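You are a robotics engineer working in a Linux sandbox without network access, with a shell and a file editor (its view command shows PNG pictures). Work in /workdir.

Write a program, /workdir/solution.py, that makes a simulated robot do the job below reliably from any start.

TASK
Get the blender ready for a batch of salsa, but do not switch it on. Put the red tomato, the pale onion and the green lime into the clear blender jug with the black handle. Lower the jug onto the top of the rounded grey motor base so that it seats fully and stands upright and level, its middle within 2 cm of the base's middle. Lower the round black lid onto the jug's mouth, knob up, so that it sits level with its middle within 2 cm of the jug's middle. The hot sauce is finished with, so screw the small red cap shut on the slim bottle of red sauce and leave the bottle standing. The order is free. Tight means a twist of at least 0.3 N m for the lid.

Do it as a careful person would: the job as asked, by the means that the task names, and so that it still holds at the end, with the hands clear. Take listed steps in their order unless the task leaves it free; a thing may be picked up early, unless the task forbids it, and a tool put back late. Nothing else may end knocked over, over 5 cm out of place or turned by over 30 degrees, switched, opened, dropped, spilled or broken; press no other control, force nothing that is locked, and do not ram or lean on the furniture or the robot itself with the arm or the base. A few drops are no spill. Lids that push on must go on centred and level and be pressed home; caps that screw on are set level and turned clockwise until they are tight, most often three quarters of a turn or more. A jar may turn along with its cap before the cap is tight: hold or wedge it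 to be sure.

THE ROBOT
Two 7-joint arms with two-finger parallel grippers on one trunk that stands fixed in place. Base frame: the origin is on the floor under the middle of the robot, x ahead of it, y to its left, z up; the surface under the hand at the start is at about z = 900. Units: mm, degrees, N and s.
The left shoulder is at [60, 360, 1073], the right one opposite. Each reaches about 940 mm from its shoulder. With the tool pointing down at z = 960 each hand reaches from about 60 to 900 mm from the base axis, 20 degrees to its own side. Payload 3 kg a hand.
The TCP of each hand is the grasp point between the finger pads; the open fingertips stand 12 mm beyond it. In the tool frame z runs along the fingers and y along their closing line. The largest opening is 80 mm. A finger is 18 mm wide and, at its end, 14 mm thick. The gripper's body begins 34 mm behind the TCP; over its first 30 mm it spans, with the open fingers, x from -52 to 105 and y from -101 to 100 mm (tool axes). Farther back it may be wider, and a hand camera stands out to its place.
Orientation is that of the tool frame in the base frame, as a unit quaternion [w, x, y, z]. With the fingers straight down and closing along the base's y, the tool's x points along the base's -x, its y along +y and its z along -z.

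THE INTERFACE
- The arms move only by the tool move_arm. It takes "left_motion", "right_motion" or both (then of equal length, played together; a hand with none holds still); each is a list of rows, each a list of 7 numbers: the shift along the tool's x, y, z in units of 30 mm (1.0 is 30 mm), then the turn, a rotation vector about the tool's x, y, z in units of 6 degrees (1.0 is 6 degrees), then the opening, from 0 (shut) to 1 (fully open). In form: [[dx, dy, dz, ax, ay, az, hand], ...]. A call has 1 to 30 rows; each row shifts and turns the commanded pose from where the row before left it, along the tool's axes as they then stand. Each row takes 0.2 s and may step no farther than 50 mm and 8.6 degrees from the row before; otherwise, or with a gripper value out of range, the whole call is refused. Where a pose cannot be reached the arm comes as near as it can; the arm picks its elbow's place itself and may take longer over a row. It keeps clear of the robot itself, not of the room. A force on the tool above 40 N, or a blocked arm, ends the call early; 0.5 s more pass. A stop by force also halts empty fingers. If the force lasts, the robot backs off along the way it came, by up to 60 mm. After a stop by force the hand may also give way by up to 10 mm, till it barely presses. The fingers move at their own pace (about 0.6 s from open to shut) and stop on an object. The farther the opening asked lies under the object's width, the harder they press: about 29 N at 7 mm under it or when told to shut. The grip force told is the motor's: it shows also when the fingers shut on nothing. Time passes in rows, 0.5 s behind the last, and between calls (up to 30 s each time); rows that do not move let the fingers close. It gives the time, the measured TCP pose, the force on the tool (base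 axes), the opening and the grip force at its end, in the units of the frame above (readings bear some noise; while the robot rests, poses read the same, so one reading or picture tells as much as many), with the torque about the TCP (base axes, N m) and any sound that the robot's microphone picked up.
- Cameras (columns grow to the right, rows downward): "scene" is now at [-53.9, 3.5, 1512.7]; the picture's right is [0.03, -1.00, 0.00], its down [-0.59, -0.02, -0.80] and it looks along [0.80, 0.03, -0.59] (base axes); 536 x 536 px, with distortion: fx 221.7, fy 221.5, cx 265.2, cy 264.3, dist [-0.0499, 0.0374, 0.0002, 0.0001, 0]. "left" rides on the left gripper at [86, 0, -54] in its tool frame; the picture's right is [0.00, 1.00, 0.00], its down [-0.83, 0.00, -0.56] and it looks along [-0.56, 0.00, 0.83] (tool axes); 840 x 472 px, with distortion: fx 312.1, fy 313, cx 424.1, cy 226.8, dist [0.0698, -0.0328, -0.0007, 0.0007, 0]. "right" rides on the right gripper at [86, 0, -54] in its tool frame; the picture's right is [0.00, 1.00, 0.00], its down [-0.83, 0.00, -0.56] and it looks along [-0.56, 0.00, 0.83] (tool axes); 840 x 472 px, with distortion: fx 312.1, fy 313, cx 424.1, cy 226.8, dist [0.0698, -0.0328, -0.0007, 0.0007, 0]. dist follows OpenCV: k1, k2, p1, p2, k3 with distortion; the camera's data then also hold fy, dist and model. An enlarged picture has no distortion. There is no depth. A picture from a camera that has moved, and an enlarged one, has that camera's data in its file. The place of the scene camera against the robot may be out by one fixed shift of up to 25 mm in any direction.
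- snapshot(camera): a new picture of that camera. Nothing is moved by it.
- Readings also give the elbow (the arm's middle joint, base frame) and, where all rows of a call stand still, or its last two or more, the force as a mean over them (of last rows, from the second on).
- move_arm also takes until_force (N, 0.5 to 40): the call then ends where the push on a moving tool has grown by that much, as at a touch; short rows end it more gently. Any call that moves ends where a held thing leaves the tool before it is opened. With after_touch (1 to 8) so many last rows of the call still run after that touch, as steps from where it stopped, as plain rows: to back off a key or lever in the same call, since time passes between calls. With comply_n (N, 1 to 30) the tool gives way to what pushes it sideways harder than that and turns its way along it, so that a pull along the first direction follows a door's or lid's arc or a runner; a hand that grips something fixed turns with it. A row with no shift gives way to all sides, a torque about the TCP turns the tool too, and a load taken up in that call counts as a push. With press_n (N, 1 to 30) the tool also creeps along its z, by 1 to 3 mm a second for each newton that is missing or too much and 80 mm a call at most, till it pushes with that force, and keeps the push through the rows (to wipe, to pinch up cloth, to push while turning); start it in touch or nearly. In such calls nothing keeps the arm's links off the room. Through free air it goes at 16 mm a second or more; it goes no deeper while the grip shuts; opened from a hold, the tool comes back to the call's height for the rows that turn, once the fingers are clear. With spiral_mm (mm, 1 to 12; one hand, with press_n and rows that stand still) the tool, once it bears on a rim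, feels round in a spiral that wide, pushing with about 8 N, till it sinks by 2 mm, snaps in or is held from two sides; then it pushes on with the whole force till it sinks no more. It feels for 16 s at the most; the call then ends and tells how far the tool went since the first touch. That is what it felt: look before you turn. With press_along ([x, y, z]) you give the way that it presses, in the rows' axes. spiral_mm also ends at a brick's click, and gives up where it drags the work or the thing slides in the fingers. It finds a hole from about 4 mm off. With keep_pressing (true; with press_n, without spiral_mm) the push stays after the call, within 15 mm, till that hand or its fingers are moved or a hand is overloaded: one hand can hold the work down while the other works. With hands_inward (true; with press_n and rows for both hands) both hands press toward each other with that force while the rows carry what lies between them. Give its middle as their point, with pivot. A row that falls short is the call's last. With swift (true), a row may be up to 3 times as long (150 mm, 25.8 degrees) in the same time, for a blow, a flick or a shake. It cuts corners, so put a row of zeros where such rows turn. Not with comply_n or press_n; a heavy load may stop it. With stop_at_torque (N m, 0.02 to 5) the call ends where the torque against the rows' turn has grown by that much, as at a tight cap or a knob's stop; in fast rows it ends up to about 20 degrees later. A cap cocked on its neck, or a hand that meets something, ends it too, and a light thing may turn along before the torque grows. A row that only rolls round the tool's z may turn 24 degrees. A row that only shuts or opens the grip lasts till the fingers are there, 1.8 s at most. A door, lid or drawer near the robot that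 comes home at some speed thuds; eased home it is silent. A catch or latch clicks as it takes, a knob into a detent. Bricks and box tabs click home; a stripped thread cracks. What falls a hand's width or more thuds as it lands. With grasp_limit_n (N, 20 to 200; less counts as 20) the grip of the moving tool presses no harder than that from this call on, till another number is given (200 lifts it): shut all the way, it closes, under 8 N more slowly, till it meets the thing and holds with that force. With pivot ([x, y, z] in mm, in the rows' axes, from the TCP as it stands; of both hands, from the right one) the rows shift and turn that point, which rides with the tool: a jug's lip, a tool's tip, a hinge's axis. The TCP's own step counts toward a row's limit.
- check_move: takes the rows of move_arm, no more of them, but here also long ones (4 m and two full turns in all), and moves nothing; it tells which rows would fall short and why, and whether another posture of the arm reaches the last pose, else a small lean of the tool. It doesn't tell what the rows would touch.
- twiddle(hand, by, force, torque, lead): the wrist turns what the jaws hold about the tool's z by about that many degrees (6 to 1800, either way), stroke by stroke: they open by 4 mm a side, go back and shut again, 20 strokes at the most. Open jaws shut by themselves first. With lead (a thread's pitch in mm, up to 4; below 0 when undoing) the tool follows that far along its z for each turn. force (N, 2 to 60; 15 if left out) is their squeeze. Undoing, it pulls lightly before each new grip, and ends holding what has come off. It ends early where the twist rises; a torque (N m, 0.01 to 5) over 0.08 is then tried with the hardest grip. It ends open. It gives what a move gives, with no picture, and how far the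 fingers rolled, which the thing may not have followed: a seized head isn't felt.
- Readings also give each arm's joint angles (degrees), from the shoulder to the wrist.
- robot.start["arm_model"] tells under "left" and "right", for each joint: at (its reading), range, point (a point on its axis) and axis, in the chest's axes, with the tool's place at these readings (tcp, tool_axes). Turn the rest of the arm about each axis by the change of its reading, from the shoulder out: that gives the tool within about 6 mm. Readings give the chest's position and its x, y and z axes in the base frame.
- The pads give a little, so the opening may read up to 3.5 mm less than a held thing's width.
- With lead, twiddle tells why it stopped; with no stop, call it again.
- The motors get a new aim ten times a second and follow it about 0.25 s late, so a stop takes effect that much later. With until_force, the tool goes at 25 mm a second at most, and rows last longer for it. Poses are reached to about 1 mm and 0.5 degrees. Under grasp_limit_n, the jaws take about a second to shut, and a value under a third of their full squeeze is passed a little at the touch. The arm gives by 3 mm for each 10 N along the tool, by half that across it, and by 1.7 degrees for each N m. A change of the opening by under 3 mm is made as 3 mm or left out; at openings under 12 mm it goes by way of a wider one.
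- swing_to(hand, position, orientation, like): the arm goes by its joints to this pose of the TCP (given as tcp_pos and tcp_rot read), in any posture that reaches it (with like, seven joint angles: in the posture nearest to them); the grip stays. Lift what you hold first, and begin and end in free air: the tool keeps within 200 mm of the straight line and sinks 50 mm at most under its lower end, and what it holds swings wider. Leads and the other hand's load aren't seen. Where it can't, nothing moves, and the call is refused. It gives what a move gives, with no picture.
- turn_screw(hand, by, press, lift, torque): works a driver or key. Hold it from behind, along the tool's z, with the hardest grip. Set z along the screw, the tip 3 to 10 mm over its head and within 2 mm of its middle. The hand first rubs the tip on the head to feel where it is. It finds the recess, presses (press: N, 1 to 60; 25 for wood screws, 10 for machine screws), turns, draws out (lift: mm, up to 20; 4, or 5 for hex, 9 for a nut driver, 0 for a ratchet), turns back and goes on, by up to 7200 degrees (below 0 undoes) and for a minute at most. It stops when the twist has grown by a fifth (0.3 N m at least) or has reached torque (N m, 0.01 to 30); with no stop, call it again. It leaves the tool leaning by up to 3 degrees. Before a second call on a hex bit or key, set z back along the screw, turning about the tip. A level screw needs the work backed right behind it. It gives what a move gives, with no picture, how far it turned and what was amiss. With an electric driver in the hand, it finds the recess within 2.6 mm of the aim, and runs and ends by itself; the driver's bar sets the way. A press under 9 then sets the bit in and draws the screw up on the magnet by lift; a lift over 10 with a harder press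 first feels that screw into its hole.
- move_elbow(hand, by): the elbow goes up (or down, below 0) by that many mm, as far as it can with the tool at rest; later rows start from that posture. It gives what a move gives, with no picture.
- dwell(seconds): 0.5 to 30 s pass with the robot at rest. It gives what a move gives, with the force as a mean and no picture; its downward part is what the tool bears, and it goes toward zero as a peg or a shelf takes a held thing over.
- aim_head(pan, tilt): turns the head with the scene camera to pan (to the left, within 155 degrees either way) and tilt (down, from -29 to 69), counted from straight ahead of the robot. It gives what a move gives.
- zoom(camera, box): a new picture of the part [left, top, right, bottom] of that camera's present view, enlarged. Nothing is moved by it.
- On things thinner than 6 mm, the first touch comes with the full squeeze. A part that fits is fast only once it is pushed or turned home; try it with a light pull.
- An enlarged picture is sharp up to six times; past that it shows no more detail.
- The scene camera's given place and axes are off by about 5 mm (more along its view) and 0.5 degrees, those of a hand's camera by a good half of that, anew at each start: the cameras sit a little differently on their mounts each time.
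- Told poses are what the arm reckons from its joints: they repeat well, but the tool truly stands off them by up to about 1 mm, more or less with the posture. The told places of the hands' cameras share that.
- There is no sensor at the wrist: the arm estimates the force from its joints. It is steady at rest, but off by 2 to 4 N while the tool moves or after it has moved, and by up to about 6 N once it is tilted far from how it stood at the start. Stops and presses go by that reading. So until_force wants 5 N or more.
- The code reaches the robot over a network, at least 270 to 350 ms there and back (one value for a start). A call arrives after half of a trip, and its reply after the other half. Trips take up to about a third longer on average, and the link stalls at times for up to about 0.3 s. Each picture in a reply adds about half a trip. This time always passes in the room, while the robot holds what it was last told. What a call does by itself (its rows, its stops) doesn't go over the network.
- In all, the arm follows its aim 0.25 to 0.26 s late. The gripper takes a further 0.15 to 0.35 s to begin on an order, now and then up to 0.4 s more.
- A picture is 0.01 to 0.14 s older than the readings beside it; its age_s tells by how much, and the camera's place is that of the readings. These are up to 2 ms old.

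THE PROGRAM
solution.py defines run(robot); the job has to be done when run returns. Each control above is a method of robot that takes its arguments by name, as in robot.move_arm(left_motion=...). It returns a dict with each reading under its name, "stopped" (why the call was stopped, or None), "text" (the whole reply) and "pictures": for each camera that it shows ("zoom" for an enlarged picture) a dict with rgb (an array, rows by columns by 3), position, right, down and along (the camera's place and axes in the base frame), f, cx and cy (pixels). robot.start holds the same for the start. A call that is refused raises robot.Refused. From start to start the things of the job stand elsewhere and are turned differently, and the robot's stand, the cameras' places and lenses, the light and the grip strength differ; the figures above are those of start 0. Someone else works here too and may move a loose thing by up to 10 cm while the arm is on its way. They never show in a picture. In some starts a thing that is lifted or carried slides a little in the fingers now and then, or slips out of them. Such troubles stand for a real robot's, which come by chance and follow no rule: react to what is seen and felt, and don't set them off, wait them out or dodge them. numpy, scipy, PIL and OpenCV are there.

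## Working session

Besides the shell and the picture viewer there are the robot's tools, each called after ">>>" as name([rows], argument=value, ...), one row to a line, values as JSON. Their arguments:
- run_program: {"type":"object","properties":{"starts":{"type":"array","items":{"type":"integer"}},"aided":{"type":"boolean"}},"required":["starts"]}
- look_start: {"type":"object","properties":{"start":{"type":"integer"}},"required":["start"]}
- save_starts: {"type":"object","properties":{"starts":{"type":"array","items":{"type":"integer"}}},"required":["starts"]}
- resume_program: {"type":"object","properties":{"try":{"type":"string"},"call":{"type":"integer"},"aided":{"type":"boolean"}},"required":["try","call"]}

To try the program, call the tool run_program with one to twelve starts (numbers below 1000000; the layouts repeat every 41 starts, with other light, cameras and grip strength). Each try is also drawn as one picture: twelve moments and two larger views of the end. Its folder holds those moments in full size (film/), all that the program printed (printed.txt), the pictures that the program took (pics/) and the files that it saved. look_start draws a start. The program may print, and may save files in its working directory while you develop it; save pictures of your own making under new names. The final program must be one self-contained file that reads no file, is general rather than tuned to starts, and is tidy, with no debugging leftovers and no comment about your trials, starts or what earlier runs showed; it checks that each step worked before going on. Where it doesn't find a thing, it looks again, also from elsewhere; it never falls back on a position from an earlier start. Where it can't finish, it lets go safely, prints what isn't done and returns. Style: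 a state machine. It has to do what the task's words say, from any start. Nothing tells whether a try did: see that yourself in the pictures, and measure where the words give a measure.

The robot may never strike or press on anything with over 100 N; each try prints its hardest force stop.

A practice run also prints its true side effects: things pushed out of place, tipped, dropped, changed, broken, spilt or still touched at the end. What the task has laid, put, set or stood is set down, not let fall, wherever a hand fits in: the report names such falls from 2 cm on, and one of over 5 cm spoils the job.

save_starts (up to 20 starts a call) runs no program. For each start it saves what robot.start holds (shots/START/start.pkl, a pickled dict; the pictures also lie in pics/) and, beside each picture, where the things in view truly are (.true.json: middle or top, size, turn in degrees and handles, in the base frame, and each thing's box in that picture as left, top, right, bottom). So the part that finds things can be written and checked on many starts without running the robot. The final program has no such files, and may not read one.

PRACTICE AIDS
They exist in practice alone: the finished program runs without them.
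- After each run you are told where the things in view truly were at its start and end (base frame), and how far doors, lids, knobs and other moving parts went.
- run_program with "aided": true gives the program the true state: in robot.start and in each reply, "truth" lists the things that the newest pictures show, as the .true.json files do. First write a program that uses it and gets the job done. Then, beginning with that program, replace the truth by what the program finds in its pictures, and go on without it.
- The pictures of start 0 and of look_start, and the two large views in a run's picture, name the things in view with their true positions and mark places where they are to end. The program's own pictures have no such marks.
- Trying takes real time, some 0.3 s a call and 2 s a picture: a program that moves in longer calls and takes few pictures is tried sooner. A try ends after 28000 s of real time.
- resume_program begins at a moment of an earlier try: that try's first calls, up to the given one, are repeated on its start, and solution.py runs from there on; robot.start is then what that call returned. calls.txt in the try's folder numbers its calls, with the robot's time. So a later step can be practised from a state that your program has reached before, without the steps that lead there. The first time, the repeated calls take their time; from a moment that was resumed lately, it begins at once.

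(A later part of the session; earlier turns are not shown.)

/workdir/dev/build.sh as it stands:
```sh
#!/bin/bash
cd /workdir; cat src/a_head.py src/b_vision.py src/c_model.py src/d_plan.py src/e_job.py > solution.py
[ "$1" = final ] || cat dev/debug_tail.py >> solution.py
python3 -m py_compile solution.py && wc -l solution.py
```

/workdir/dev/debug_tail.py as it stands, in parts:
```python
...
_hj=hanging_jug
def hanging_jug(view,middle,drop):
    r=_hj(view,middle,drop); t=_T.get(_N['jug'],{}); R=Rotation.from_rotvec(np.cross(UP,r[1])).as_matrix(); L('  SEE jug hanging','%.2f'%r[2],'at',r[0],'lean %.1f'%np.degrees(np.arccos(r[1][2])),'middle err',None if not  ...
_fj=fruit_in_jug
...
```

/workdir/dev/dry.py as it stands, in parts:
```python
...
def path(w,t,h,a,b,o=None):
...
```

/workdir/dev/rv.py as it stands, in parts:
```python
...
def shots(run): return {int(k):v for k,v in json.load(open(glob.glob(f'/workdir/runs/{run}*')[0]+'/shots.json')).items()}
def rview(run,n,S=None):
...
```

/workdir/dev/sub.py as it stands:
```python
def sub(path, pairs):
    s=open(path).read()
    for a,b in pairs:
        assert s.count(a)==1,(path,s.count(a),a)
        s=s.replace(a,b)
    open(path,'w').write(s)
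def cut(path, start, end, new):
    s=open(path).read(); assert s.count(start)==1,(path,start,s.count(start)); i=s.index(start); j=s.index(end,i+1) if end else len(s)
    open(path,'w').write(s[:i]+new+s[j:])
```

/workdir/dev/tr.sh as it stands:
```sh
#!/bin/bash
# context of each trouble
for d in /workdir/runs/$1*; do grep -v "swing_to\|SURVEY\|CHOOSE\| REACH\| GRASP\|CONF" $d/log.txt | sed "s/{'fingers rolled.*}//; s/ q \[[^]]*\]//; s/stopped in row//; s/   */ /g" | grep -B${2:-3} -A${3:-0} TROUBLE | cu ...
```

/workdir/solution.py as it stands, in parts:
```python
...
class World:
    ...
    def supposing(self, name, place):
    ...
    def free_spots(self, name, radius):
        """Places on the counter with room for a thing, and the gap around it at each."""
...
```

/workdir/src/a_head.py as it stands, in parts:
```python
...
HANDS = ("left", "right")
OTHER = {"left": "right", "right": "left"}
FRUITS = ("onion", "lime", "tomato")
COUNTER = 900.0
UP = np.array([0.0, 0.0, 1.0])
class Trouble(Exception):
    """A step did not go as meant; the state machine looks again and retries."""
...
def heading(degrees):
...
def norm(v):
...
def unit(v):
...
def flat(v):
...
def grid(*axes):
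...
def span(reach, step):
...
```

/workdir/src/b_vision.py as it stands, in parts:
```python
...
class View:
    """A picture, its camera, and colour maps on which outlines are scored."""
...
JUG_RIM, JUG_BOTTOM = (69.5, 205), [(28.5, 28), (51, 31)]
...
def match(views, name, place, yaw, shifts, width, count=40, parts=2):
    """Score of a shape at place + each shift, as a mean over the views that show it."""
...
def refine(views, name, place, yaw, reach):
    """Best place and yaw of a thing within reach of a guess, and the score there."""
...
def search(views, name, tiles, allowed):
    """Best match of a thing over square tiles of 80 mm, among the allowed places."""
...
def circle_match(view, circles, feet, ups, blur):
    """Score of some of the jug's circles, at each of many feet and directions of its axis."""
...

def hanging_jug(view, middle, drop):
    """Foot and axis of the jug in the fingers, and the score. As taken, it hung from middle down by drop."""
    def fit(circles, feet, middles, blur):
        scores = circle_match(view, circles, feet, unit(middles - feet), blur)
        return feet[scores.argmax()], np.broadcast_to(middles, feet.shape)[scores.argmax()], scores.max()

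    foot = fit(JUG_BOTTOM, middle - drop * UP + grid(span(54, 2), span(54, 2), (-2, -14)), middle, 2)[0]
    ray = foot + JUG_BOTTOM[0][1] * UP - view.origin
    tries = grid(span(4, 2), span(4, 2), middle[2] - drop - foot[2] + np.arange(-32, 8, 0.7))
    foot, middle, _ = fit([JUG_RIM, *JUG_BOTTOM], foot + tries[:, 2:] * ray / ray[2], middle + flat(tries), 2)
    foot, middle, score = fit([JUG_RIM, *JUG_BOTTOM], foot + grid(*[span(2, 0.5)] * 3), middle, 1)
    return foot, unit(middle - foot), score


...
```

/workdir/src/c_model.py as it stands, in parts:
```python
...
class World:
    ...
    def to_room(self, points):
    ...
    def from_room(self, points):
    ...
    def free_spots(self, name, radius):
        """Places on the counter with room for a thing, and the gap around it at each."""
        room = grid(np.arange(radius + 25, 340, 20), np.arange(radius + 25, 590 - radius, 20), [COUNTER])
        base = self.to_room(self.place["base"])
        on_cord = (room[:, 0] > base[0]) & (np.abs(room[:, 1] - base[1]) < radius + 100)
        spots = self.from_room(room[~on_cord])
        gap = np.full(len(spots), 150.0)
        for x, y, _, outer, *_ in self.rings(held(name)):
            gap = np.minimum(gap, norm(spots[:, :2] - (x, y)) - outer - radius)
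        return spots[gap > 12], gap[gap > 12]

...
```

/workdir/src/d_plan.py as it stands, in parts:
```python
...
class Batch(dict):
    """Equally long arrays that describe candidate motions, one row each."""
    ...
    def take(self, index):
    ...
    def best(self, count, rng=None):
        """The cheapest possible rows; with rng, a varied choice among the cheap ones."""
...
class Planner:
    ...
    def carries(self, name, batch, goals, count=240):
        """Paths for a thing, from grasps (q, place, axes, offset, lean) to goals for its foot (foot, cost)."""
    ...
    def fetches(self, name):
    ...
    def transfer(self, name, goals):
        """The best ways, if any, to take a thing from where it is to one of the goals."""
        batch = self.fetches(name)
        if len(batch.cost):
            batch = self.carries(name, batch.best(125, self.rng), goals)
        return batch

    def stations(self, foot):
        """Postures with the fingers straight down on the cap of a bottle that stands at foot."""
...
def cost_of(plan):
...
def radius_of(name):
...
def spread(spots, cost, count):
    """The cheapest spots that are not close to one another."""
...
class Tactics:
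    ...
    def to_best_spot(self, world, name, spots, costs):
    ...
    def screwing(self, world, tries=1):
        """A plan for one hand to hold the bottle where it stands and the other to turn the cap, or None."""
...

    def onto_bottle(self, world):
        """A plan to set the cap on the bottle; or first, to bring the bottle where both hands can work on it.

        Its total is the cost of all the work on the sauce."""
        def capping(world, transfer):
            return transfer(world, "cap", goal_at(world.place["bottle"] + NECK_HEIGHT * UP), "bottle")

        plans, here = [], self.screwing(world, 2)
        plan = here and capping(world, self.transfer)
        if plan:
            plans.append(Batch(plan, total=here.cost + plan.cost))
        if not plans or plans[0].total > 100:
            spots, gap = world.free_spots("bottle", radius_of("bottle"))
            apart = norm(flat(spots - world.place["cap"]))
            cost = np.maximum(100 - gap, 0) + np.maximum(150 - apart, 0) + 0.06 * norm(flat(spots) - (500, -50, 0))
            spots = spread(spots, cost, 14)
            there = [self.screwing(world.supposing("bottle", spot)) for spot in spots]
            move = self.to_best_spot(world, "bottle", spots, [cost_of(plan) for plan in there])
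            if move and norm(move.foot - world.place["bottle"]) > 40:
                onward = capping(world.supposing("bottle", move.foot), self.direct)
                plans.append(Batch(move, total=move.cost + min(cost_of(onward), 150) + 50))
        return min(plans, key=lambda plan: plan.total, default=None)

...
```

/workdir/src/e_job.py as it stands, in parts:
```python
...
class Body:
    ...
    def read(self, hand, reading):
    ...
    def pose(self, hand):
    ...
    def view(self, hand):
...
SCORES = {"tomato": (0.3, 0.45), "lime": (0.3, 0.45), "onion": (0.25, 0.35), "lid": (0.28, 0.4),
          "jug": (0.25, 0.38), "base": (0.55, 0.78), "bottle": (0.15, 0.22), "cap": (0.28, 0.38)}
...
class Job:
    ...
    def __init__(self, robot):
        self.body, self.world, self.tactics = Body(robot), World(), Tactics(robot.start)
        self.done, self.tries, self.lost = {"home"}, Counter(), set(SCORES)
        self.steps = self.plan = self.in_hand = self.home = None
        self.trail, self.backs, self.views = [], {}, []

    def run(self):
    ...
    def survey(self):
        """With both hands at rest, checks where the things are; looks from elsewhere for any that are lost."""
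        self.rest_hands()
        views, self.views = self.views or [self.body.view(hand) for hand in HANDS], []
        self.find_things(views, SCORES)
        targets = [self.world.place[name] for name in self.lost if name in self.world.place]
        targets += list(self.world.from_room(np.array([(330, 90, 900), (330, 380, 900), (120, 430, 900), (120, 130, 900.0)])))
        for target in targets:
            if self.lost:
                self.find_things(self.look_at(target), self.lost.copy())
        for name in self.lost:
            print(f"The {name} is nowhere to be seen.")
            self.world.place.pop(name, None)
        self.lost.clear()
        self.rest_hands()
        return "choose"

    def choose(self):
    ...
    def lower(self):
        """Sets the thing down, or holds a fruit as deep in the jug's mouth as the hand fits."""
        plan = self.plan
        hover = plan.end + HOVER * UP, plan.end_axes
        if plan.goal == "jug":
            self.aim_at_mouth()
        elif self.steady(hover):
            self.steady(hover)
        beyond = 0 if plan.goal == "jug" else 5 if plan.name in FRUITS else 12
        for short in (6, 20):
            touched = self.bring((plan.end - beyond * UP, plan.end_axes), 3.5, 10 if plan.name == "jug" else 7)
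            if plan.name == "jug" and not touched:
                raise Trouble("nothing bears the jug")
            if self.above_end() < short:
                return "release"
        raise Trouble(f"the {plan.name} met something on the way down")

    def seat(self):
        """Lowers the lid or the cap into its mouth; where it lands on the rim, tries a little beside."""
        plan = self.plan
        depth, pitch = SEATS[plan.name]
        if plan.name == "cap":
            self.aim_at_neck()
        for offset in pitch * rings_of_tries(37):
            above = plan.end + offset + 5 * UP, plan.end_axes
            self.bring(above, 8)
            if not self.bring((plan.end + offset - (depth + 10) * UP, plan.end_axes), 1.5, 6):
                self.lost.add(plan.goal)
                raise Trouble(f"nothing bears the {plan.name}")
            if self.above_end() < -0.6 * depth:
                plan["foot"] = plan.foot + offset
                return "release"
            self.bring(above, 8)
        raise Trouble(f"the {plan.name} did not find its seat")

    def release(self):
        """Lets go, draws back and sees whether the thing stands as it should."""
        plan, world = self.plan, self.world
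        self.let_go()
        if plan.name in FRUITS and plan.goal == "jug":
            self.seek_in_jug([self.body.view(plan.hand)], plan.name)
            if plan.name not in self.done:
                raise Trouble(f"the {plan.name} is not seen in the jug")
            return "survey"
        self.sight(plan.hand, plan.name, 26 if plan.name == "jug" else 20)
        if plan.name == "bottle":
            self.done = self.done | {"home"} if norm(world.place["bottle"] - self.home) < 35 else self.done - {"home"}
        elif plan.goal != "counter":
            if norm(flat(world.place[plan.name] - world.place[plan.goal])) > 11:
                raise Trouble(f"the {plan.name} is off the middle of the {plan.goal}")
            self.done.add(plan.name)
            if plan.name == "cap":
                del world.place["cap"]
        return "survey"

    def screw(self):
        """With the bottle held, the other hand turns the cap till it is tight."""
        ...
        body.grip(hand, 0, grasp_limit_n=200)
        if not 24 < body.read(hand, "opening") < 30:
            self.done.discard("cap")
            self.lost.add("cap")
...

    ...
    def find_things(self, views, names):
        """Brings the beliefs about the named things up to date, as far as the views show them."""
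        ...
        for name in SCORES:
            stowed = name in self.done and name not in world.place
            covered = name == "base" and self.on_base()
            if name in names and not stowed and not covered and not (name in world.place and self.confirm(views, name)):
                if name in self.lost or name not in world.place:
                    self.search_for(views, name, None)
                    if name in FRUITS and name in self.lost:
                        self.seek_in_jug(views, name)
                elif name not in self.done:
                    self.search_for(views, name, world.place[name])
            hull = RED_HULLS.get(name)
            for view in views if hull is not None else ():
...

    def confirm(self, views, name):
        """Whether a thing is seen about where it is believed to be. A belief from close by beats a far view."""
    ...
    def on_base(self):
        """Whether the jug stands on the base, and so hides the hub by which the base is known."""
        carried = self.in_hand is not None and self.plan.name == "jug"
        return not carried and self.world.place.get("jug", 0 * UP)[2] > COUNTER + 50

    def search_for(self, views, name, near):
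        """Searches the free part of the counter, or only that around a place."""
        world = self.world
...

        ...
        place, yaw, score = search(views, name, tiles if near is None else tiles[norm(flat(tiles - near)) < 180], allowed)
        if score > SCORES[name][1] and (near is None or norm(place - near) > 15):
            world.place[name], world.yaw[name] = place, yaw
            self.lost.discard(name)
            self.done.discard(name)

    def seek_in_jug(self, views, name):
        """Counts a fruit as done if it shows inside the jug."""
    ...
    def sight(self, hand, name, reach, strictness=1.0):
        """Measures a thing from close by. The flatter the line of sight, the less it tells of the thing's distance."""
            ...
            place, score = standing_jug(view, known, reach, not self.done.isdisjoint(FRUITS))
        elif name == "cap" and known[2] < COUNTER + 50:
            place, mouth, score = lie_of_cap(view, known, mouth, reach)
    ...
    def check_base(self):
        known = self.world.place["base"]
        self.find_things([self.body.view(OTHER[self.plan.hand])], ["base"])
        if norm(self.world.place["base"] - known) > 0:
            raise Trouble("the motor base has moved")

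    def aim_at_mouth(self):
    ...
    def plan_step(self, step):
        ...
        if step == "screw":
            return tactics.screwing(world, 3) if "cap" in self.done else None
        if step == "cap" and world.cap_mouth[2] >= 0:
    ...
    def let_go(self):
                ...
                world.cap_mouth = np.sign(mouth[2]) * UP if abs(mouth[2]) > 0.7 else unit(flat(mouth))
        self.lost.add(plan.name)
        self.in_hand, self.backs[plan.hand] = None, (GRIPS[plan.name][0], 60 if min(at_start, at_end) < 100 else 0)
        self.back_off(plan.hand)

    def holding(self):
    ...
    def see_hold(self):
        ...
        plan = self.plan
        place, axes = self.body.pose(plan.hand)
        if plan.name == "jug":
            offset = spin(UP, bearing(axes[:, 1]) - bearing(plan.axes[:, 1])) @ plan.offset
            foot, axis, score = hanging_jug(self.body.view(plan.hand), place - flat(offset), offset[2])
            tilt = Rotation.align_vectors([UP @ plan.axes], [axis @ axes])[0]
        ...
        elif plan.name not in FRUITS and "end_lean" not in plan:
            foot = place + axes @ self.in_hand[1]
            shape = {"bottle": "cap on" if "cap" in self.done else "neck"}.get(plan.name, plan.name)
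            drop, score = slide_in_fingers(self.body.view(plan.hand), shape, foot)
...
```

```bash
cd /workdir; python3 dev/crop.py lid 047_start29:11,13,15,18,22,55; python3 - <<'E'
import glob,re,numpy as np
R=[]
for f in glob.glob('/workdir/runs/0[34][789]_start*/log.txt'):
    for l in open(f):
        m=re.search(r'SEE jug hanging (\S+) .*middle err \[(.*?)\]',l)
        if m: R.append((float(m[1]),np.linalg.norm(np.array(m[2].split(),float)[:2]),abs(float(m[2].split()[2])),f.split('/')[-2]))
R.sort()
print(len(R))
for r in R[:25]: print('%.2f %.1f %.1f'%r[:3],r[3])
print('large errs'); 
for r in R[25:]:
    if r[1]>4.5 or r[2]>8: print('%.2f %.1f %.1f'%r[:3],r[3])
E
grep -h "SEARCH base" runs/0[34][789]_start*/log.txt | awk '{print $6}' | sort -n | uniq -c | tail -22 | xargs
```

```text
212
0.31 35.5 30.9 047_start36
0.35 3.7 1.3 039_start19
0.38 1.3 0.9 038_start13
0.38 6.5 2.2 039_start19
0.38 9.1 17.8 047_start36
0.41 1.2 0.4 038_start13
0.41 9.0 17.2 038_start12
0.41 11.8 6.9 038_start12
0.43 1.2 0.4 038_start13
0.45 0.3 0.1 038_start13
0.46 1.4 1.2 038_start7
0.46 2.8 0.1 039_start18
0.47 0.1 1.3 047_start35
0.47 0.7 0.3 038_start7
0.47 1.3 1.1 047_start36
0.47 3.8 4.8 038_start16
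0.47 4.7 10.7 047_start32
0.48 0.4 1.0 047_start38
0.49 2.3 7.1 038_start7
0.49 2.7 3.9 038_start7
0.50 1.7 1.5 039_start19
0.50 2.1 6.5 047_start33
0.50 2.7 1.1 047_start36
0.50 3.9 2.3 047_start35
0.51 0.5 0.9 039_start26
large errs
0.52 5.2 1.2 039_start17
0.54 2.3 8.1 047_start38
0.55 4.3 8.6 047_start38
0.58 4.7 9.1 047_start40
0.59 4.7 1.2 038_start14
0.63 2.4 10.1 039_start24
0.64 4.8 1.5 039_start25
0.65 2.4 10.9 047_start38
0.66 5.1 2.1 038_start14
0.67 2.6 9.0 047_start35
0.67 4.6 0.2 039_start25
0.68 4.6 0.8 038_start14
0.74 6.9 1.6 038_start14
1 0.64 2 0.65 2 0.66 1 0.67 5 0.69 3 0.70 4 0.71 6 0.72 1 0.75 1 0.79 2 0.81 1 0.82 2 0.84 1 0.85 2 0.86 3 0.87 5 0.88 6 0.89 4 0.90 2 0.91 3 0.92 1 0.93
```

View /workdir/v/a.png

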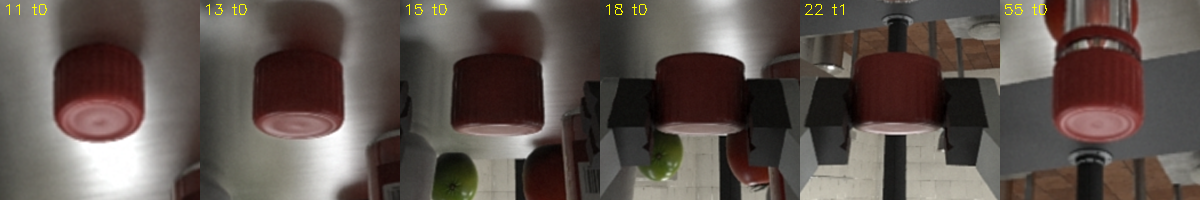

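```bash
cd /workdir; cat > dev/capfit.py <<'E'
exec(open('/workdir/dev/rv.py').read().split("\nif __name__")[0])
import re,os
from multiprocessing import Pool
_map=View.map
def mk(clip,scale):
    def map(self,colour,blur):
        if colour!='red': return _map(self,colour,blur)
        key=colour,clip,scale,round(np.log(max(blur,0.7))*3)
        if key not in self._maps:
            r,g,b=cv2.split((self.log-self.cast).astype(np.float32))
            self._maps[key]=cv2.GaussianBlur(np.clip(r-g-0.5*np.maximum(g-b-0.1,0),0,clip)/scale,(0,0),np.exp(key[3]/3))
        return self._maps[key]
    return map
V=[(1.1,.35),(.8,.3),(.6,.25),(.45,.2)]
def one(d):
    r=d.split('/')[-1]; S=shots(r); done=set(); out=[]
    for l in open(d+'/log.txt'):
        m=re.match(r'\s*(\d+)\s+\S+\s+SEE cap top \S+ at \[(.*?)\]',l)
        if m and float(m[2].split()[2])<950 and m[1] not in done and len(done)<3:
            done.add(m[1]); n=int(m[1]); v=rview(r,n,S); t=v.T.get('lid')
            if t is None or t['tilt']>5: continue
            p=np.array(t['centre'],float); p[2]=900; ray=unit(p+9*UP-v.origin); away=unit(flat(ray)); row=[len(done),-ray[2]]
            for c in V:
                View.map=mk(*c); q,_,s=refine([v],'cap top',p+(2,2,0),0,14); row+=[(q-p)@away,s]
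            out.append((r,row))
    return out
R=sum(Pool(8).map(one,sorted(glob.glob('/workdir/runs/0[34][789]_start*/'[:-1]))),[]) if 0 else sum(Pool(8).map(one,[d for d in sorted(glob.glob('/workdir/runs/0[34][789]_start*')) if os.path.exists(d+'/shots.json') and '037' not in d]),[])
A=np.array([r[1] for r in R]); np.set_printoptions(precision=2,suppress=True)
for lo,hi in (0,.35),(.35,.55),(.55,.75),(.75,1.1):
    B=A[(A[:,1]>lo)&(A[:,1]<=hi)]; print(lo,hi,len(B),'mean',B[:,2::2].mean(0),'sd',B[:,2::2].std(0),'max',np.abs(B[:,2::2]).max(0),'minscore',B[:,3::2].min(0))
for r in R:
    if '29' in r[0][-2:]: print(r[0],np.array(r[1]))
E
python3 dev/capfit.py
```

```text
0 0.35 14 mean [-3.14 -1.55 -1.43 -2.08] sd [5.96 2.52 2.28 2.18] max [22.73  4.61  4.61  5.43] minscore [0.35 0.33 0.36 0.38]
0.35 0.55 24 mean [-1.36 -1.33 -1.19 -1.08] sd [1.7  1.79 1.85 1.84] max [4.12 4.12 4.19 4.19] minscore [0.47 0.53 0.59 0.55]
0.55 0.75 38 mean [-0.64 -0.47 -0.33 -0.13] sd [1.12 1.16 1.2  1.17] max [2.94 3.76 3.76 3.76] minscore [0.6  0.63 0.57 0.52]
0.75 1.1 20 mean [-0.22 -0.14  0.03  0.18] sd [0.61 0.58 0.61 0.61] max [1.37 1.37 1.37 1.63] minscore [0.76 0.8  0.83 0.81]
047_start29 [ 1.    0.58 -2.82  0.74 -2.82  0.78 -2.82  0.82 -2.82  0.83]
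047_start29 [ 2.    0.39 -4.12  0.61 -4.12  0.66 -4.12  0.71 -4.12  0.75]
047_start29 [ 3.    0.21 -4.61  0.51 -4.61  0.56 -4.61  0.62 -5.43  0.69]
```

```bash
cd /workdir; cat > /tmp/e.py <<'E'
import sys; sys.path.insert(0,'dev')
from sub import *
sub('src/b_vision.py',[
('''def hanging_jug(view, middle, drop):
    """Foot and axis of the jug in the fingers, and the score. As taken, it hung from middle down by drop."""
    def fit(circles, feet, middles, blur):
        scores = circle_match(view, circles, feet, unit(middles - feet), blur)
        return feet[scores.argmax()], np.broadcast_to(middles, feet.shape)[scores.argmax()], scores.max()

    foot = fit(JUG_BOTTOM, middle - drop * UP + grid(span(54, 2), span(54, 2), (-2, -14)), middle, 2)[0]
    ray = foot + JUG_BOTTOM[0][1] * UP - view.origin
    tries = grid(span(4, 2), span(4, 2), middle[2] - drop - foot[2] + np.arange(-32, 8, 0.7))
    foot, middle, _ = fit([JUG_RIM, *JUG_BOTTOM], foot + tries[:, 2:] * ray / ray[2], middle + flat(tries), 2)
    foot, middle, score = fit([JUG_RIM, *JUG_BOTTOM], foot + grid(*[span(2, 0.5)] * 3), middle, 1)
    return foot, unit(middle - foot), score
''','''def hanging_jug(view, middle, drop, last_foot):
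    """Foot and axis of the jug in the fingers, and the score. As taken, it hung from middle down by drop."""
    def fit(circles, feet, middles, blur):
        scores = circle_match(view, circles, feet, unit(middles - feet), blur)
        return feet[scores.argmax()], np.broadcast_to(middles, feet.shape)[scores.argmax()], scores.max()

    fits = []
    for feet in (middle - drop * UP + grid(span(54, 2), span(54, 2), (-2, -14)), last_foot + grid(span(8, 1), span(8, 1), [0])):
        foot = fit(JUG_BOTTOM, feet, middle, 2)[0]
        ray = foot + JUG_BOTTOM[0][1] * UP - view.origin
        tries = grid(span(4, 2), span(4, 2), middle[2] - drop - foot[2] + np.arange(-32, 8, 0.7))
        foot, top, _ = fit([JUG_RIM, *JUG_BOTTOM], foot + tries[:, 2:] * ray / ray[2], middle + flat(tries), 2)
        fits.append(fit([JUG_RIM, *JUG_BOTTOM], foot + grid(*[span(2, 0.5)] * 3), top, 1))
    foot, top, score = max(fits, key=lambda item: item[2])
    return foot, unit(top - foot), score
''')])
sub('dev/debug_tail.py',[('def hanging_jug(view,middle,drop):\n    r=_hj(view,middle,drop);','def hanging_jug(view,middle,drop,last):\n    r=_hj(view,middle,drop,last);')])
E
python3 /tmp/e.py; head -5 dev/vlib.py; cat > dev/hang.py <<'E'
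exec(open('/workdir/dev/rv.py').read().split("\nif __name__")[0])
import re,os
from multiprocessing import Pool
def one(d):
    r=d.split('/')[-1]; S=shots(r); out=[]; last=None
    for l in open(d+'/log.txt'):
        m=re.search(r'PLAN .* jug -> .* lean (\S+)',l)
        if m: lean=float(m[1]); last=None
        m=re.match(r'\s*(\d+)\s+\S+\s+SEE jug hanging (\S+) at \[(.*?)\].*middle err \[(.*?)\]',l)
        if m:
            n=int(m[1]); v=rview(r,n,S); t=v.T['blender jug']; tcp=np.array(v.s['pos']); ax=Rotation.from_quat(np.roll(v.s['rot'],-1)).as_matrix()
            c=np.array(t['centre'])-25*heading(t['yaw']); y=unit(flat(ax[:,1])); y=y*np.sign((c-tcp)@y); mid=tcp+66.5*y; drop=178+0.33*abs(lean)
            g=mid-drop*UP if last is None else tcp+ax@last
            f,a,s=hanging_jug(v,mid,drop,g)
            if s>0.35: last=(f-tcp)@ax
            R=Rotation.from_rotvec(np.cross(UP,a)).as_matrix(); e=f+R@(102.5*UP+25*heading(t['yaw']))-t['centre']; e0=np.array(m[4].split(),float)
            out.append((r,n,lean,float(m[2]),norm(e0[:2]),e0[2],s,norm(e[:2]),e[2]))
    return out
R=sum(Pool(8).map(one,[d for d in sorted(glob.glob('/workdir/runs/0[34][789]_start*')) if os.path.exists(d+'/shots.json') and '037' not in d]),[])
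for r in R:
    if min(r[3],r[6])<0.48 or max(r[4],r[7])>5.5 or max(abs(r[5]),abs(r[8]))>8: print(r[0],r[1],r[2],'old %.2f %.1f %.1f  new %.2f %.1f %.1f'%r[3:])
E
python3 dev/hang.py
```

```text
import sys,pickle,json,time; sys.path.insert(0,'/workdir/dev')
for f in ('a_head','b_vision'): exec(compile(open(f'/workdir/src/{f}.py').read(),f,'exec'))
from summ import truth
from lib0 import q2R
np.set_printoptions(precision=1,suppress=True,linewidth=200)
038_start12 91 -20.0 old 0.41 9.0 -17.2  new 0.64 1.9 -1.2
038_start12 97 -20.0 old 0.41 11.8 -6.9  new 0.62 3.5 -0.9
038_start13 19 38.0 old 0.45 0.3 -0.1  new 0.45 0.3 -0.1
038_start13 22 38.0 old 0.38 1.3 0.9  new 0.40 0.5 1.1
038_start13 24 38.0 old 0.41 1.2 0.4  new 0.41 1.0 0.4
038_start13 26 38.0 old 0.43 1.2 0.4  new 0.43 0.4 -0.1
038_start14 77 0.0 old 0.74 6.9 1.6  new 0.74 7.0 1.6
038_start16 27 30.0 old 0.47 3.8 -4.8  new 0.47 3.8 -4.8
038_start7 118 0.0 old 0.46 1.4 1.2  new 0.46 1.4 1.2
038_start7 121 0.0 old 0.47 0.7 0.3  new 0.47 0.9 -0.2
039_start18 51 45.0 old 0.46 2.8 0.1  new 0.46 2.8 0.1
039_start19 19 38.0 old 0.35 3.7 1.3  new 0.35 3.6 1.3
039_start19 26 38.0 old 0.38 6.5 -2.2  new 0.50 0.7 -0.6
039_start24 18 0.0 old 0.63 2.4 10.1  new 0.63 2.4 10.1
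047_start32 49 30.0 old 0.47 4.7 -10.7  new 0.51 3.0 -4.9
047_start35 1298 30.0 old 0.67 2.6 9.0  new 0.67 2.5 9.0
047_start35 1326 30.0 old 0.47 0.1 1.3  new 0.47 0.2 1.3
047_start36 24 30.0 old 0.38 9.1 -17.8  new 0.46 1.7 -2.0
047_start36 27 30.0 old 0.31 35.5 -30.9  new 0.44 1.9 -1.9
047_start36 60 38.0 old 0.47 1.3 -1.1  new 0.47 1.3 -1.1
047_start38 134 -10.0 old 0.65 2.4 10.9  new 0.65 2.4 10.9
047_start38 276 20.0 old 0.48 0.4 -1.0  new 0.54 5.0 9.1
047_start38 278 20.0 old 0.55 4.3 8.6  new 0.55 4.3 8.6
047_start38 314 20.0 old 0.54 2.3 8.1  new 0.55 2.4 8.3
047_start40 77 0.0 old 0.58 4.7 9.1  new 0.58 4.7 9.1
```

```bash
cd /workdir; cat > /tmp/e.py <<'E'
import sys; sys.path.insert(0,'dev')
from sub import *
sub('src/d_plan.py',[
('''        batch = self.fetches(name)
        if len(batch.cost):
            batch = self.carries(name, batch.best(125, self.rng), goals)
''','''        batch = self.fetches(name)
        if name == "cap" and goals.foot[0, 2] > COUNTER:
            batch = batch.take(batch.lean <= 0)  # at a greater lean the cap hides the neck from the camera
        if len(batch.cost):
            batch = self.carries(name, batch.best(125, self.rng), goals)
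''')])
sub('src/e_job.py',[
('''        self.trail, self.backs, self.views = [], {}, []
''','''        self.trail, self.backs, self.views, self.overview = [], {}, [], {}
'''),
('''        self.find_things(views, SCORES)
        targets''','''        self.overview = dict(zip(HANDS, views[-2:]))
        self.find_things(views, SCORES)
        targets'''),
('''            if plan.name == "jug" and not touched:
''','''            if plan.name == "jug" and not touched:
                self.lost.add("base")
'''),
('''        self.sight(plan.hand, plan.name, 26 if plan.name == "jug" else 20)
''','''        if plan.goal == "bottle":
            self.sight(plan.hand, "bottle", 8)
            return "survey"
        self.sight(plan.hand, plan.name, 26 if plan.name == "jug" else 20)
'''),
('''            if plan.name == "cap":
                del world.place["cap"]
''',''),
('if not 24 < body.read(hand, "opening") < 30:','if not 25 < body.read(hand, "opening") < 29:'),
('''                if name in self.lost or name not in world.place:
                    self.search_for(views, name, None)
                    if name in FRUITS and name in self.lost:
                        self.seek_in_jug(views, name)
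                elif name not in self.done:
                    self.search_for(views, name, world.place[name])
''','''                anywhere = name in self.lost or name not in world.place
                if anywhere or name not in self.done:
                    find = self.search_for(views, name, None if anywhere else world.place[name])
                    if find:
                        world.place[name], world.yaw[name] = find
                        self.lost.discard(name)
                        self.done.discard(name)
                    elif anywhere and name in FRUITS:
                        self.seek_in_jug(views, name)
'''),
('''        """Searches the free part of the counter, or only that around a place."""''',
 '''        """Place and yaw of a thing on the free part of the counter, or only around a place that it has left; or None."""'''),
('''        if score > SCORES[name][1] and (near is None or norm(place - near) > 15):
            world.place[name], world.yaw[name] = place, yaw
            self.lost.discard(name)
            self.done.discard(name)
''','''        return (place, yaw) if score > SCORES[name][1] and (near is None or norm(place - near) > 15) else None
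'''),
('''        known = self.world.place["base"]
        self.find_things([self.body.view(OTHER[self.plan.hand])], ["base"])
        if norm(self.world.place["base"] - known) > 0:
            raise Trouble("the motor base has moved")
''','''        """Looks from the idle hand. The jug may hide the base's hub, so only one that newly shows beside it counts."""
        hand = OTHER[self.plan.hand]
        views = [self.body.view(hand)]
        find = not self.confirm(views, "base") and self.search_for(views, "base", self.world.place["base"])
        if find and refine([self.overview[hand]], "base", *find, 3)[2] < SCORES["base"][0]:
            self.lost.add("base")
            raise Trouble("the motor base has moved")
'''),
('''        carried = self.in_hand is not None and self.plan.name == "jug"
        return not carried and self.world.place.get("jug", 0 * UP)[2] > COUNTER + 50
''','''        return self.world.place.get("jug", 0 * UP)[2] > COUNTER + 50
'''),
('''        self.lost.add(plan.name)
        self.in_hand, self.backs''','''        self.lost.add(plan.name)
        if plan.name == "cap" and world.place["cap"][2] > COUNTER + 50:
            self.stow("cap")
        self.in_hand, self.backs'''),
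('''            world.place.pop(name, None)
            self.lost.discard(name)
            self.done.add(name)

    def look_at''','''            self.stow(name)

    def stow(self, name):
        """From now on a fruit is part of the jug, or the cap of the bottle."""
        self.world.place.pop(name, None)
        self.lost.discard(name)
        self.done.add(name)

    def look_at'''),
('''        place, axes = self.body.pose(plan.hand)
        if plan.name == "jug":
            offset''','''        place, axes = self.body.pose(plan.hand)
        foot = place + axes @ self.in_hand[1]
        if plan.name == "jug":
            offset'''),
('place - flat(offset), offset[2])','place - flat(offset), offset[2], foot)'),
('''            foot = place + axes @ self.in_hand[1]
            shape''','''            shape'''),
('''        elif name == "cap" and known[2] < COUNTER + 50:''','''        elif name == "cap":'''),
])
E
python3 /tmp/e.py; grep -n "on_base\|def fetches" -A1 src/*.py | head -20; grep -n "def approaches" -A14 src/d_plan.py | head -3
```

```text
src/d_plan.py:215:    def fetches(self, name):
src/d_plan.py-216-        toppled = name == "cap" and self.world.cap_mouth[2] >= 0
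--
src/e_job.py:326:            covered = name == "base" and self.on_base()
src/e_job.py-327-            if name in names and not stowed and not covered and not (name in world.place and self.confirm(views, name)):
--
src/e_job.py:356:    def on_base(self):
src/e_job.py-357-        """Whether the jug stands on the base, and so hides the hub by which the base is known."""
149:    def approaches(self, batch, opening, skip, tries=3, distance=APPROACH, count=400):
150-        """Of poses to arrive at along the tool's axis, those that can be done; q_before is where that begins."""
151-        batch = batch.take(norm(batch.place - 207 * batch.axes[:, :, 2] - self.arm.shoulder) < 800)
```

```bash
cd /workdir; cat > /tmp/e.py <<'E'
import sys; sys.path.insert(0,'dev')
from sub import *
cut('src/e_job.py','    def on_base(self):','    def search_for','')
sub('src/e_job.py',[
('''            stowed = name in self.done and name not in world.place
            covered = name == "base" and self.on_base()
            if name in names and not stowed and not covered and not (name in world.place and self.confirm(views, name)):
''','''            stowed = name in self.done and name not in world.place
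            covered = name == "base" and world.place.get("jug", UP)[2] > COUNTER + 50
            if stowed or covered:
                self.lost.discard(name)
            elif name in names and not (name in world.place and self.confirm(views, name)):
''')])
sub('src/c_model.py',[
('''        base = self.to_room(self.place["base"])
        on_cord = (room[:, 0] > base[0]) & (np.abs(room[:, 1] - base[1]) < radius + 100)
        spots = self.from_room(room[~on_cord])
''','''        if "base" in self.place:
            x, y, _ = self.to_room(self.place["base"])
            room = room[(room[:, 0] < x) | (np.abs(room[:, 1] - y) > radius + 100)]  # off the base's cord
        spots = self.from_room(room)
''')])
E
python3 /tmp/e.py; sed -n '/def find_things/,/def seek_in_jug/p' src/e_job.py; for s in 32 34 35; do dev/tr.sh 047_start$s 4 | grep -B4 "TROUBLE \(carry\|reach\)"; done; cat dev/par.sh; cat dev/dry.py | head -40
```

```text
    def find_things(self, views, names):
        """Brings the beliefs about the named things up to date, as far as the views show them."""
        world = self.world
        for name in SCORES:
            stowed = name in self.done and name not in world.place
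            covered = name == "base" and world.place.get("jug", UP)[2] > COUNTER + 50
            if stowed or covered:
                self.lost.discard(name)
            elif name in names and not (name in world.place and self.confirm(views, name)):
                anywhere = name in self.lost or name not in world.place
                if anywhere or name not in self.done:
                    find = self.search_for(views, name, None if anywhere else world.place[name])
                    if find:
                        world.place[name], world.yaw[name] = find
                        self.lost.discard(name)
                        self.done.discard(name)
                    elif anywhere and name in FRUITS:
                        self.seek_in_jug(views, name)
            hull = RED_HULLS.get(name)
            for view in views if hull is not None else ():
                if name in world.place:
                    view.drain(world.place[name] + hull)
                elif name in self.done and "jug" in world.place:
                    view.drain(world.place["jug"] + turned((55, 20), (66, JUG_HEIGHT)))

    def confirm(self, views, name):
        """Whether a thing is seen about where it is believed to be. A belief from close by beats a far view."""
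        world = self.world
        known, lost = world.place[name], name in self.lost
        place, yaw, score = max((refine([view], name, known, world.yaw[name], 10) for view in views), key=lambda fit: fit[2])
        if score < SCORES[name][lost]:
            return False
        if lost:
            world.place[name], world.yaw[name] = place, yaw
            self.lost.discard(name)
        return True

    def search_for(self, views, name, near):
        """Place and yaw of a thing on the free part of the counter, or only around a place that it has left; or None."""
        world = self.world
        tiles = world.from_room(grid(np.arange(40, 640, 80), np.arange(40, 720, 80), [COUNTER]))
        others = [(world.place[other], radius_of(other) + radius_of(name) - 22)
                  for other in world.place if other != name and other not in self.lost]

        def allowed(places):
            free = world.on_counter(places, 10) & (near is None or norm(flat(places - near)) < 125)
            for place, distance in others:
                free &= norm(flat(places - place)) > distance
            return free

        place, yaw, score = search(views, name, tiles if near is None else tiles[norm(flat(tiles - near)) < 180], allowed)
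        return (place, yaw) if score > SCORES[name][1] and (near is None or norm(place - near) > 15) else None

    def seek_in_jug(self, views, name):
32| 141 288.8 move_arm left [363.9 579.1 963.7] op 50.9 gf 40.2 F [ 0.9 -2.5 0.6] 
32| 142 288.8 SEE slide lid 0.82 drop -2.0 belief err [ 1.9 -2. -0.7] tilt 0
32| 143 293.2 move_arm left [ 362. 579.2 1283.4] op 37.4 gf 0.1 F [ 1. -1.7 0.7] 17 (left hand): the held thing left the tool; the commande
32| 144 294.4 move_arm left [ 362.1 579.7 1282.9] op 0.0 gf 22.5 F [ 1.1 -2.1 0.1] 
32| 144 294.4 TROUBLE carry the lid is not in the hand
34|  4 7.2 FOUND tomato[ 0 -2 0] lime[-2 -1 0] onion[-3 -1 0] lid[-1 -1 0] jug[3 0 0] base[ 0 -1 0] bottle[-1 -1 0] cap@[ 753 -203 900] los
34|  4 7.2 PLAN jug jug -> base left cost 49 lean 38.0 place [ 700.8 243.8 1090.5] end [ 801.7 19. 1240.5] cpu 8
34|  7 37.4 move_arm left [ 701.1 188.8 1161.5] op 40.0 gf 0.0 F [-0.6 0.8 0.6] 
34|  8 37.4 SEE jug rim E 0.09 at [752.1 239.1 900. ] moved [-15.2 -4.7 0. ] err [ 45.7 -20.9 0. ] tilt 0
34|  8 37.4 TROUBLE reach the jug is not where it was expected
35| 1300 2005.9 SEARCH base 1 0.55 [879.5 -60. 900. ] true [ 826. -129. 900.]
35| 1300 2005.9 FOUND tomato[ 1 -2 0] lime[ 1 -2 0] onion[ 0 -2 0] lid[ 2 -1 0] jug[ -1 4 -11] base[ 3 -4 0] bottle[ 0 -8 0] cap@[ 761 -256
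35| 1301 2008.9 move_arm right [ 644.4 127.5 1215.9] op 0.0 gf 27.2 F [-1. 0.9 -1.7] 8 (right hand): the held thing left the tool; the comm
35| 1302 2010.1 move_arm right [ 644.4 127.5 1215.9] op 0.0 gf 26.6 F [-0.9 0.2 -2. ] 
35| 1302 2010.1 TROUBLE carry the jug is not in the hand
--
35| 1422 2248.8 move_arm right [ 432.6 121.1 1321.5] op 51.1 gf 35.1 F [-2. -0.4 -2.9] 
35| 1423 2248.8 SEE slide lid 0.67 drop 0.0 belief err [-0.4 0.1 0.1] tilt 0
35| 1424 2252.3 move_arm right [ 598.7 16.3 1321.4] op 0.0 gf 0.0 F [-2.7 -1. -2.6] 11 (right hand): the held thing left the tool; the comm
35| 1425 2253.5 move_arm right [ 598.7 16.3 1321.4] op 0.0 gf 19.9 F [-2.7 -0.7 -2.4] 
35| 1425 2253.5 TROUBLE carry the lid is not in the hand
#!/bin/bash
# par.sh script args... : splits args over two processes
export OMP_NUM_THREADS=1 OPENBLAS_NUM_THREADS=1; s=$1; shift; a=(); b=(); i=0
for x in "$@"; do if (( i%2 )); then b+=($x); else a+=($x); fi; ((i++)); done
python3 $s "${a[@]}" > /tmp/a.txt 2>&1 & python3 $s "${b[@]}" > /tmp/b.txt 2>&1; wait; cat /tmp/a.txt /tmp/b.txt | sort -n
exec(open('/workdir/dev/vlib.py').read())
for f in ('c_model','d_plan'): exec(compile(open(f'/workdir/src/{f}.py').read(),f,'exec'))
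rooms=pickle.load(open('/workdir/dev/rooms.pkl','rb'))
def setup(s):
    d=pickle.load(open(f'/workdir/shots/{s}/start.pkl','rb')); T=truth(s); w=World(); w.origin,w.turn=rooms[s]
    if 'microwave time dial' in T and s!=32: w.origin=flat(np.array(T['microwave time dial']['centre'])-(67,661,0)); w.turn=0
    for n in NAMES:
        p=true_place(T,n); w.place[n]=p if p is not None else w.from_room(np.array([334,49,900.])); w.yaw[n]=T.get(NAMES[n],{}).get('yaw',0)
    t=Tactics(d); t.aim_rest(w.from_room(np.array([250,300,900.])))
    return d,w,t
def path(w,t,h,a,b,o=None):
    p=t.planner(w,h,o).free_path(a,b,t.rest[h],25); return 'X' if p is None else str(len(p)-1)
if __name__=='__main__':
  for s in map(int,sys.argv[1:]):
    d,w,t=setup(s); t0=time.time(); out=f'{s:2d} '; home=w.place['bottle']
    B,S=('jug',)+FRUITS+('lid',),('cap','screw','home')
    for step in S+B if t.sauce_goes_first(w) else B+S:
        if step=='home' and norm(w.place['bottle']-home)<35: continue
        if step=='screw':
            p=t.screwing(w,3)
            if p is None: out+='SCREW-NONE '
            else: out+=f'hold:{p.hand[0]}{p.cost:.0f}[{path(w,t,p.hand,t.rest[p.hand],p.q_before)}{path(w,t,OTHER[p.hand],t.rest[OTHER[p.hand]],p.turn.q_before,p.q)}] '
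            continue
        for k in range(4):
            if step=='jug': p=t.onto_base(w)
            elif step=='lid': p=t.onto_jug(w)
            elif step=='cap': p=t.onto_bottle(w)
            elif step=='home': p=t.back_to(w,'bottle',home)
            else: p=t.into_jug(w,step)
            if p is None: out+=f'{step[:3].upper()}-NONE '; break
            a=path(w,t,p.hand,t.rest[p.hand],p.q_before)
            w.place[p.name]=p.foot; w.yaw[p.name]+=p.turn
            if p.name in FRUITS and p.goal=='jug' or p.goal=='bottle': del w.place[p.name]
            if p.name=='lid' and p.goal=='jug': w.place['lid']=p.foot-12*UP
            q=t.arms[p.hand].follow(p.q_end[None],(p.end-60*p.end_axes[:,2])[None],p.end_axes[None],8)[0][0]
            out+=f'{p.name[:3]}{">" if p.goal=="counter" else ""}:{p.hand[0]}{p.cost:.0f}/{p.lean:.0f}[{a}{path(w,t,p.hand,q,t.rest[p.hand])}] '
            if p.goal!='counter': break
    print(out,f'{time.time()-t0:.0f}s',flush=True)
```

```bash
cd /workdir; nproc; time dev/par.sh dev/dry.py $(seq 0 40) | cut -c1-200 | sed 's/oni:[^ ]* //; s/lim:[^ ]* //; s/tom:[^ ]* //'
```

```text
2
Still running in the background as job /tmp/bash_jobs.1000/a417168c09f3 (pid 9265).
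```

```bash
cat /tmp/bash_jobs.1000/a417168c09f3/stdout /tmp/bash_jobs.1000/a417168c09f3/stderr
```

```text
2
 0 bot>:r37/-12[11] cap:r32/-25[11] hold:r13[11] bot:r23/-12[11] jug:r18/-10[11] lid:r21/25[21]  34s
 1 cap:r29/-25[11] hold:l40[21] jug:l27/0[X1] lid:r15/12[21]  24s
 2 jug:l28/20[11] lid:l67/-20[21] cap:r30/-25[11] hold:l7[31]  17s
 3 cap:r27/-12[11] hold:r29[21] jug:r29/-20[11] lid:r45/35[21]  18s
 4 cap:r26/-12[11] hold:r70[11] jug:r19/-10[11] lid:r23/25[12]  25s
 5 jug:l55/-20[21] lid:r36/25[21] cap:r25/-12[11] hold:r13[11]  23s
 6 jug:r42/-20[11] lid:r30/35[12] cap:r31/-25[11] hold:l12[11]  19s
 7 bot>:r26/-24[11] cap:r29/-25[11] hold:r11[21] bot:r10/-12[11] jug:l10/0[11] lid:r18/12[21]  36s
 8 jug:l83/45[11] lid:r26/43[11] bot>:r13/-12[11] cap:r27/-12[11] hold:l8[21] bot:r6/-12[11]  75s
 9 bot>:r41/-12[11] cap:r25/-12[11] hold:r23[31] bot:r15/-12[11] jug:r24/-10[11] lid:r15/12[21]  36s
10 bot>:r21/-12[11] cap:r25/-12[11] hold:l16[21] bot:r4/-12[11] jug:r22/-10[11] lid:r17/12[21]  30s
11 cap:r25/-12[11] hold:r36[21] jug:r46/30[11] lid:r33/43[12]  31s
12 cap:r25/-12[11] hold:l57[21] jug:l33/-20[21] lid:r28/25[21]  24s
13 jug:l51/38[11] lid:r42/35[21] bot>:r19/-12[11] cap:r29/-12[11] hold:r10[21] bot:r10/-33[11]  39s
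14 cap:r38/-25[11] hold:l33[21] jug:l18/0[31] lid:r16/12[21]  25s
15 jug:r22/-10[11] lid:r22/25[22] cap:r23/-12[11] hold:l19[21]  24s
16 jug:r50/30[11] tom>:l79/-15[11] lid:r24/25[12] cap:r77/-25[11] hold:r14[12]  92s
17 jug:r38/-10[11] lid:r26/25[12] cap:r37/-25[21] hold:r9[11]  20s
18 jug>:l74/0[11] jug:r47/45[11] tom>:l96/0[11] lid:r105/50[12] cap:r46/-25[11] hold:l9[21]  71s
19 jug:r61/45[12] lid:r32/50[12] cap:r30/-25[11] hold:r27[21]  20s
20 cap:r74/-25[11] SCREW-NONE jug:l25/-10[21] lid:r31/25[22]  53s
21 jug:r62/30[11] lid:r36/50[12] bot>:r21/-24[11] cap:r25/0[11] hold:r10[21] bot:r13/-12[11]  38s
22 jug:r32/-20[11] lid:r23/35[11] bot>:r22/-33[11] cap:r27/-12[11] hold:l7[21] bot:r21/-33[11]  37s
23 jug:r41/-20[11] lid:r40/35[12] cap:r31/-25[11] hold:l12[11]  17s
24 cap:r23/0[11] hold:r16[11] jug:l15/0[X1] lid:l16/0[11]  23s
25 bot>:r44/-12[11] cap:r25/-12[11] hold:r13[11] bot:r10/-12[11] jug:l32/10[21] lid:r13/12[21]  40s
26 jug:l52/30[11] lid:r29/35[22] cap:r29/-25[11] hold:l14[21]  19s
27 jug:l29/20[11] lid:r33/25[21] bot>:r21/-12[11] cap:r42/-25[11] hold:r8[31] bot:r13/-12[11]  36s
28 bot>:r66/-12[11] cap:r26/-12[11] hold:r69[11] bot:r32/-12[11] jug:l33/-20[11] lid:r13/12[21]  35s
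29 cap:r31/-25[11] hold:l14[21] jug:l17/0[11] lid:r19/12[21]  23s
30 jug:l28/-10[11] lid:r22/25[12] cap:r30/-25[11] hold:l51[31]  25s
31 jug:l25/10[X1] lid:r16/12[21] cap:r36/-25[11] hold:r21[12]  36s
32 jug>:l101/0[21] jug:l44/30[12] lid:l32/50[12] cap:l27/-12[11] hold:r7[21]  24s
33 jug:r52/30[11] lid:r35/43[11] cap:r29/-25[11] hold:l14[11]  31s
34 jug:l46/38[11] lid:r46/50[11] cap:r58/-25[11] hold:l12[21]  18s
35 jug:r51/30[11] lid:r34/50[12] bot>:r15/-12[11] cap:r33/-25[11] hold:r8[21] bot:r8/0[11]  60s
36 jug:l42/30[11] lid:r35/35[21] bot>:r14/-12[11] cap:r25/0[11] hold:l9[21] bot:r8/-12[11]  36s
37 jug:r65/45[11] lid:r50/35[12] cap:r33/-25[11] hold:r10[21]  17s
38 bot>:r38/-12[11] cap:r25/-12[11] hold:r9[21] bot:r20/-12[11] jug:l24/-10[11] lid:r15/12[21]  35s
39 jug:r56/30[12] lid:r47/43[12] cap:r26/-12[11] hold:l7[11]  15s
40 cap:r28/-12[11] hold:l35[21] jug:l18/0[11] lid:r14/12[21]  21s

real	12m17.468s
user	21m48.469s
sys	0m5.047s
```

```bash
cd /workdir; cat > /tmp/e.py <<'E'
import sys; sys.path.insert(0,'dev')
from sub import *
sub('src/d_plan.py',[
('''        if not plans or plans[0].total > 100:
            spots, gap = world.free_spots("bottle", radius_of("bottle"))
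            apart = norm(flat(spots - world.place["cap"]))
            cost = np.maximum(100 - gap, 0) + np.maximum(150 - apart, 0) + 0.06 * norm(flat(spots) - (500, -50, 0))
            spots = spread(spots, cost, 14)
            there = [self.screwing(world.supposing("bottle", spot)) for spot in spots]
            move = self.to_best_spot(world, "bottle", spots, [cost_of(plan) for plan in there])
            if move and norm(move.foot - world.place["bottle"]) > 40:
                onward = capping(world.supposing("bottle", move.foot), self.direct)
                plans.append(Batch(move, total=move.cost + min(cost_of(onward), 150) + 50))
''','''        move = (not plans or plans[0].total > 100) and self.to_work_spot(world)
        if move:
            onward = capping(world.supposing("bottle", move.foot), self.direct)
            plans.append(Batch(move, total=move.cost + min(cost_of(onward), 150) + 50))
'''),
('''    def onto_bottle(self, world):
        """A plan to set the cap on the bottle; or first, to bring the bottle where both hands can work on it.

        Its total is the cost of all the work on the sauce."""
''','''    def to_work_spot(self, world):
        """A plan to bring the bottle to another place, where both hands can work on it; or None."""
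        spots, gap = world.free_spots("bottle", radius_of("bottle"))
        apart = norm(flat(spots - world.place.get("cap", UP)))
        cost = np.maximum(100 - gap, 0) + np.maximum(150 - apart, 0) + 0.06 * norm(flat(spots) - (500, -50, 0))
        spots = spread(spots, cost, 14)
        there = [self.screwing(world.supposing("bottle", spot)) for spot in spots]
        move = self.to_best_spot(world, "bottle", spots, [cost_of(plan) for plan in there])
        return move if move and norm(move.foot - world.place["bottle"]) > 40 else None

    def onto_bottle(self, world):
        """A plan to set the cap on the bottle, or first to move the bottle. Its total counts all the work on the sauce."""
''')])
sub('src/e_job.py',[('return tactics.screwing(world, 3) if "cap" in self.done else None','return (tactics.screwing(world, 4) or tactics.to_work_spot(world)) if "cap" in self.done else None')])
E
python3 /tmp/e.py; dev/build.sh; python3 -m pyflakes solution.py 2>/dev/null | head -5; python3 dev/dry.py 20
```

```text
1726 solution.py
20 cap:r74/-25[11] SCREW-NONE jug:l25/-10[21] oni:l35/30[11] lim:r38/-15[11] tom:r42/0[11] lid:r31/25[22]  49s
```

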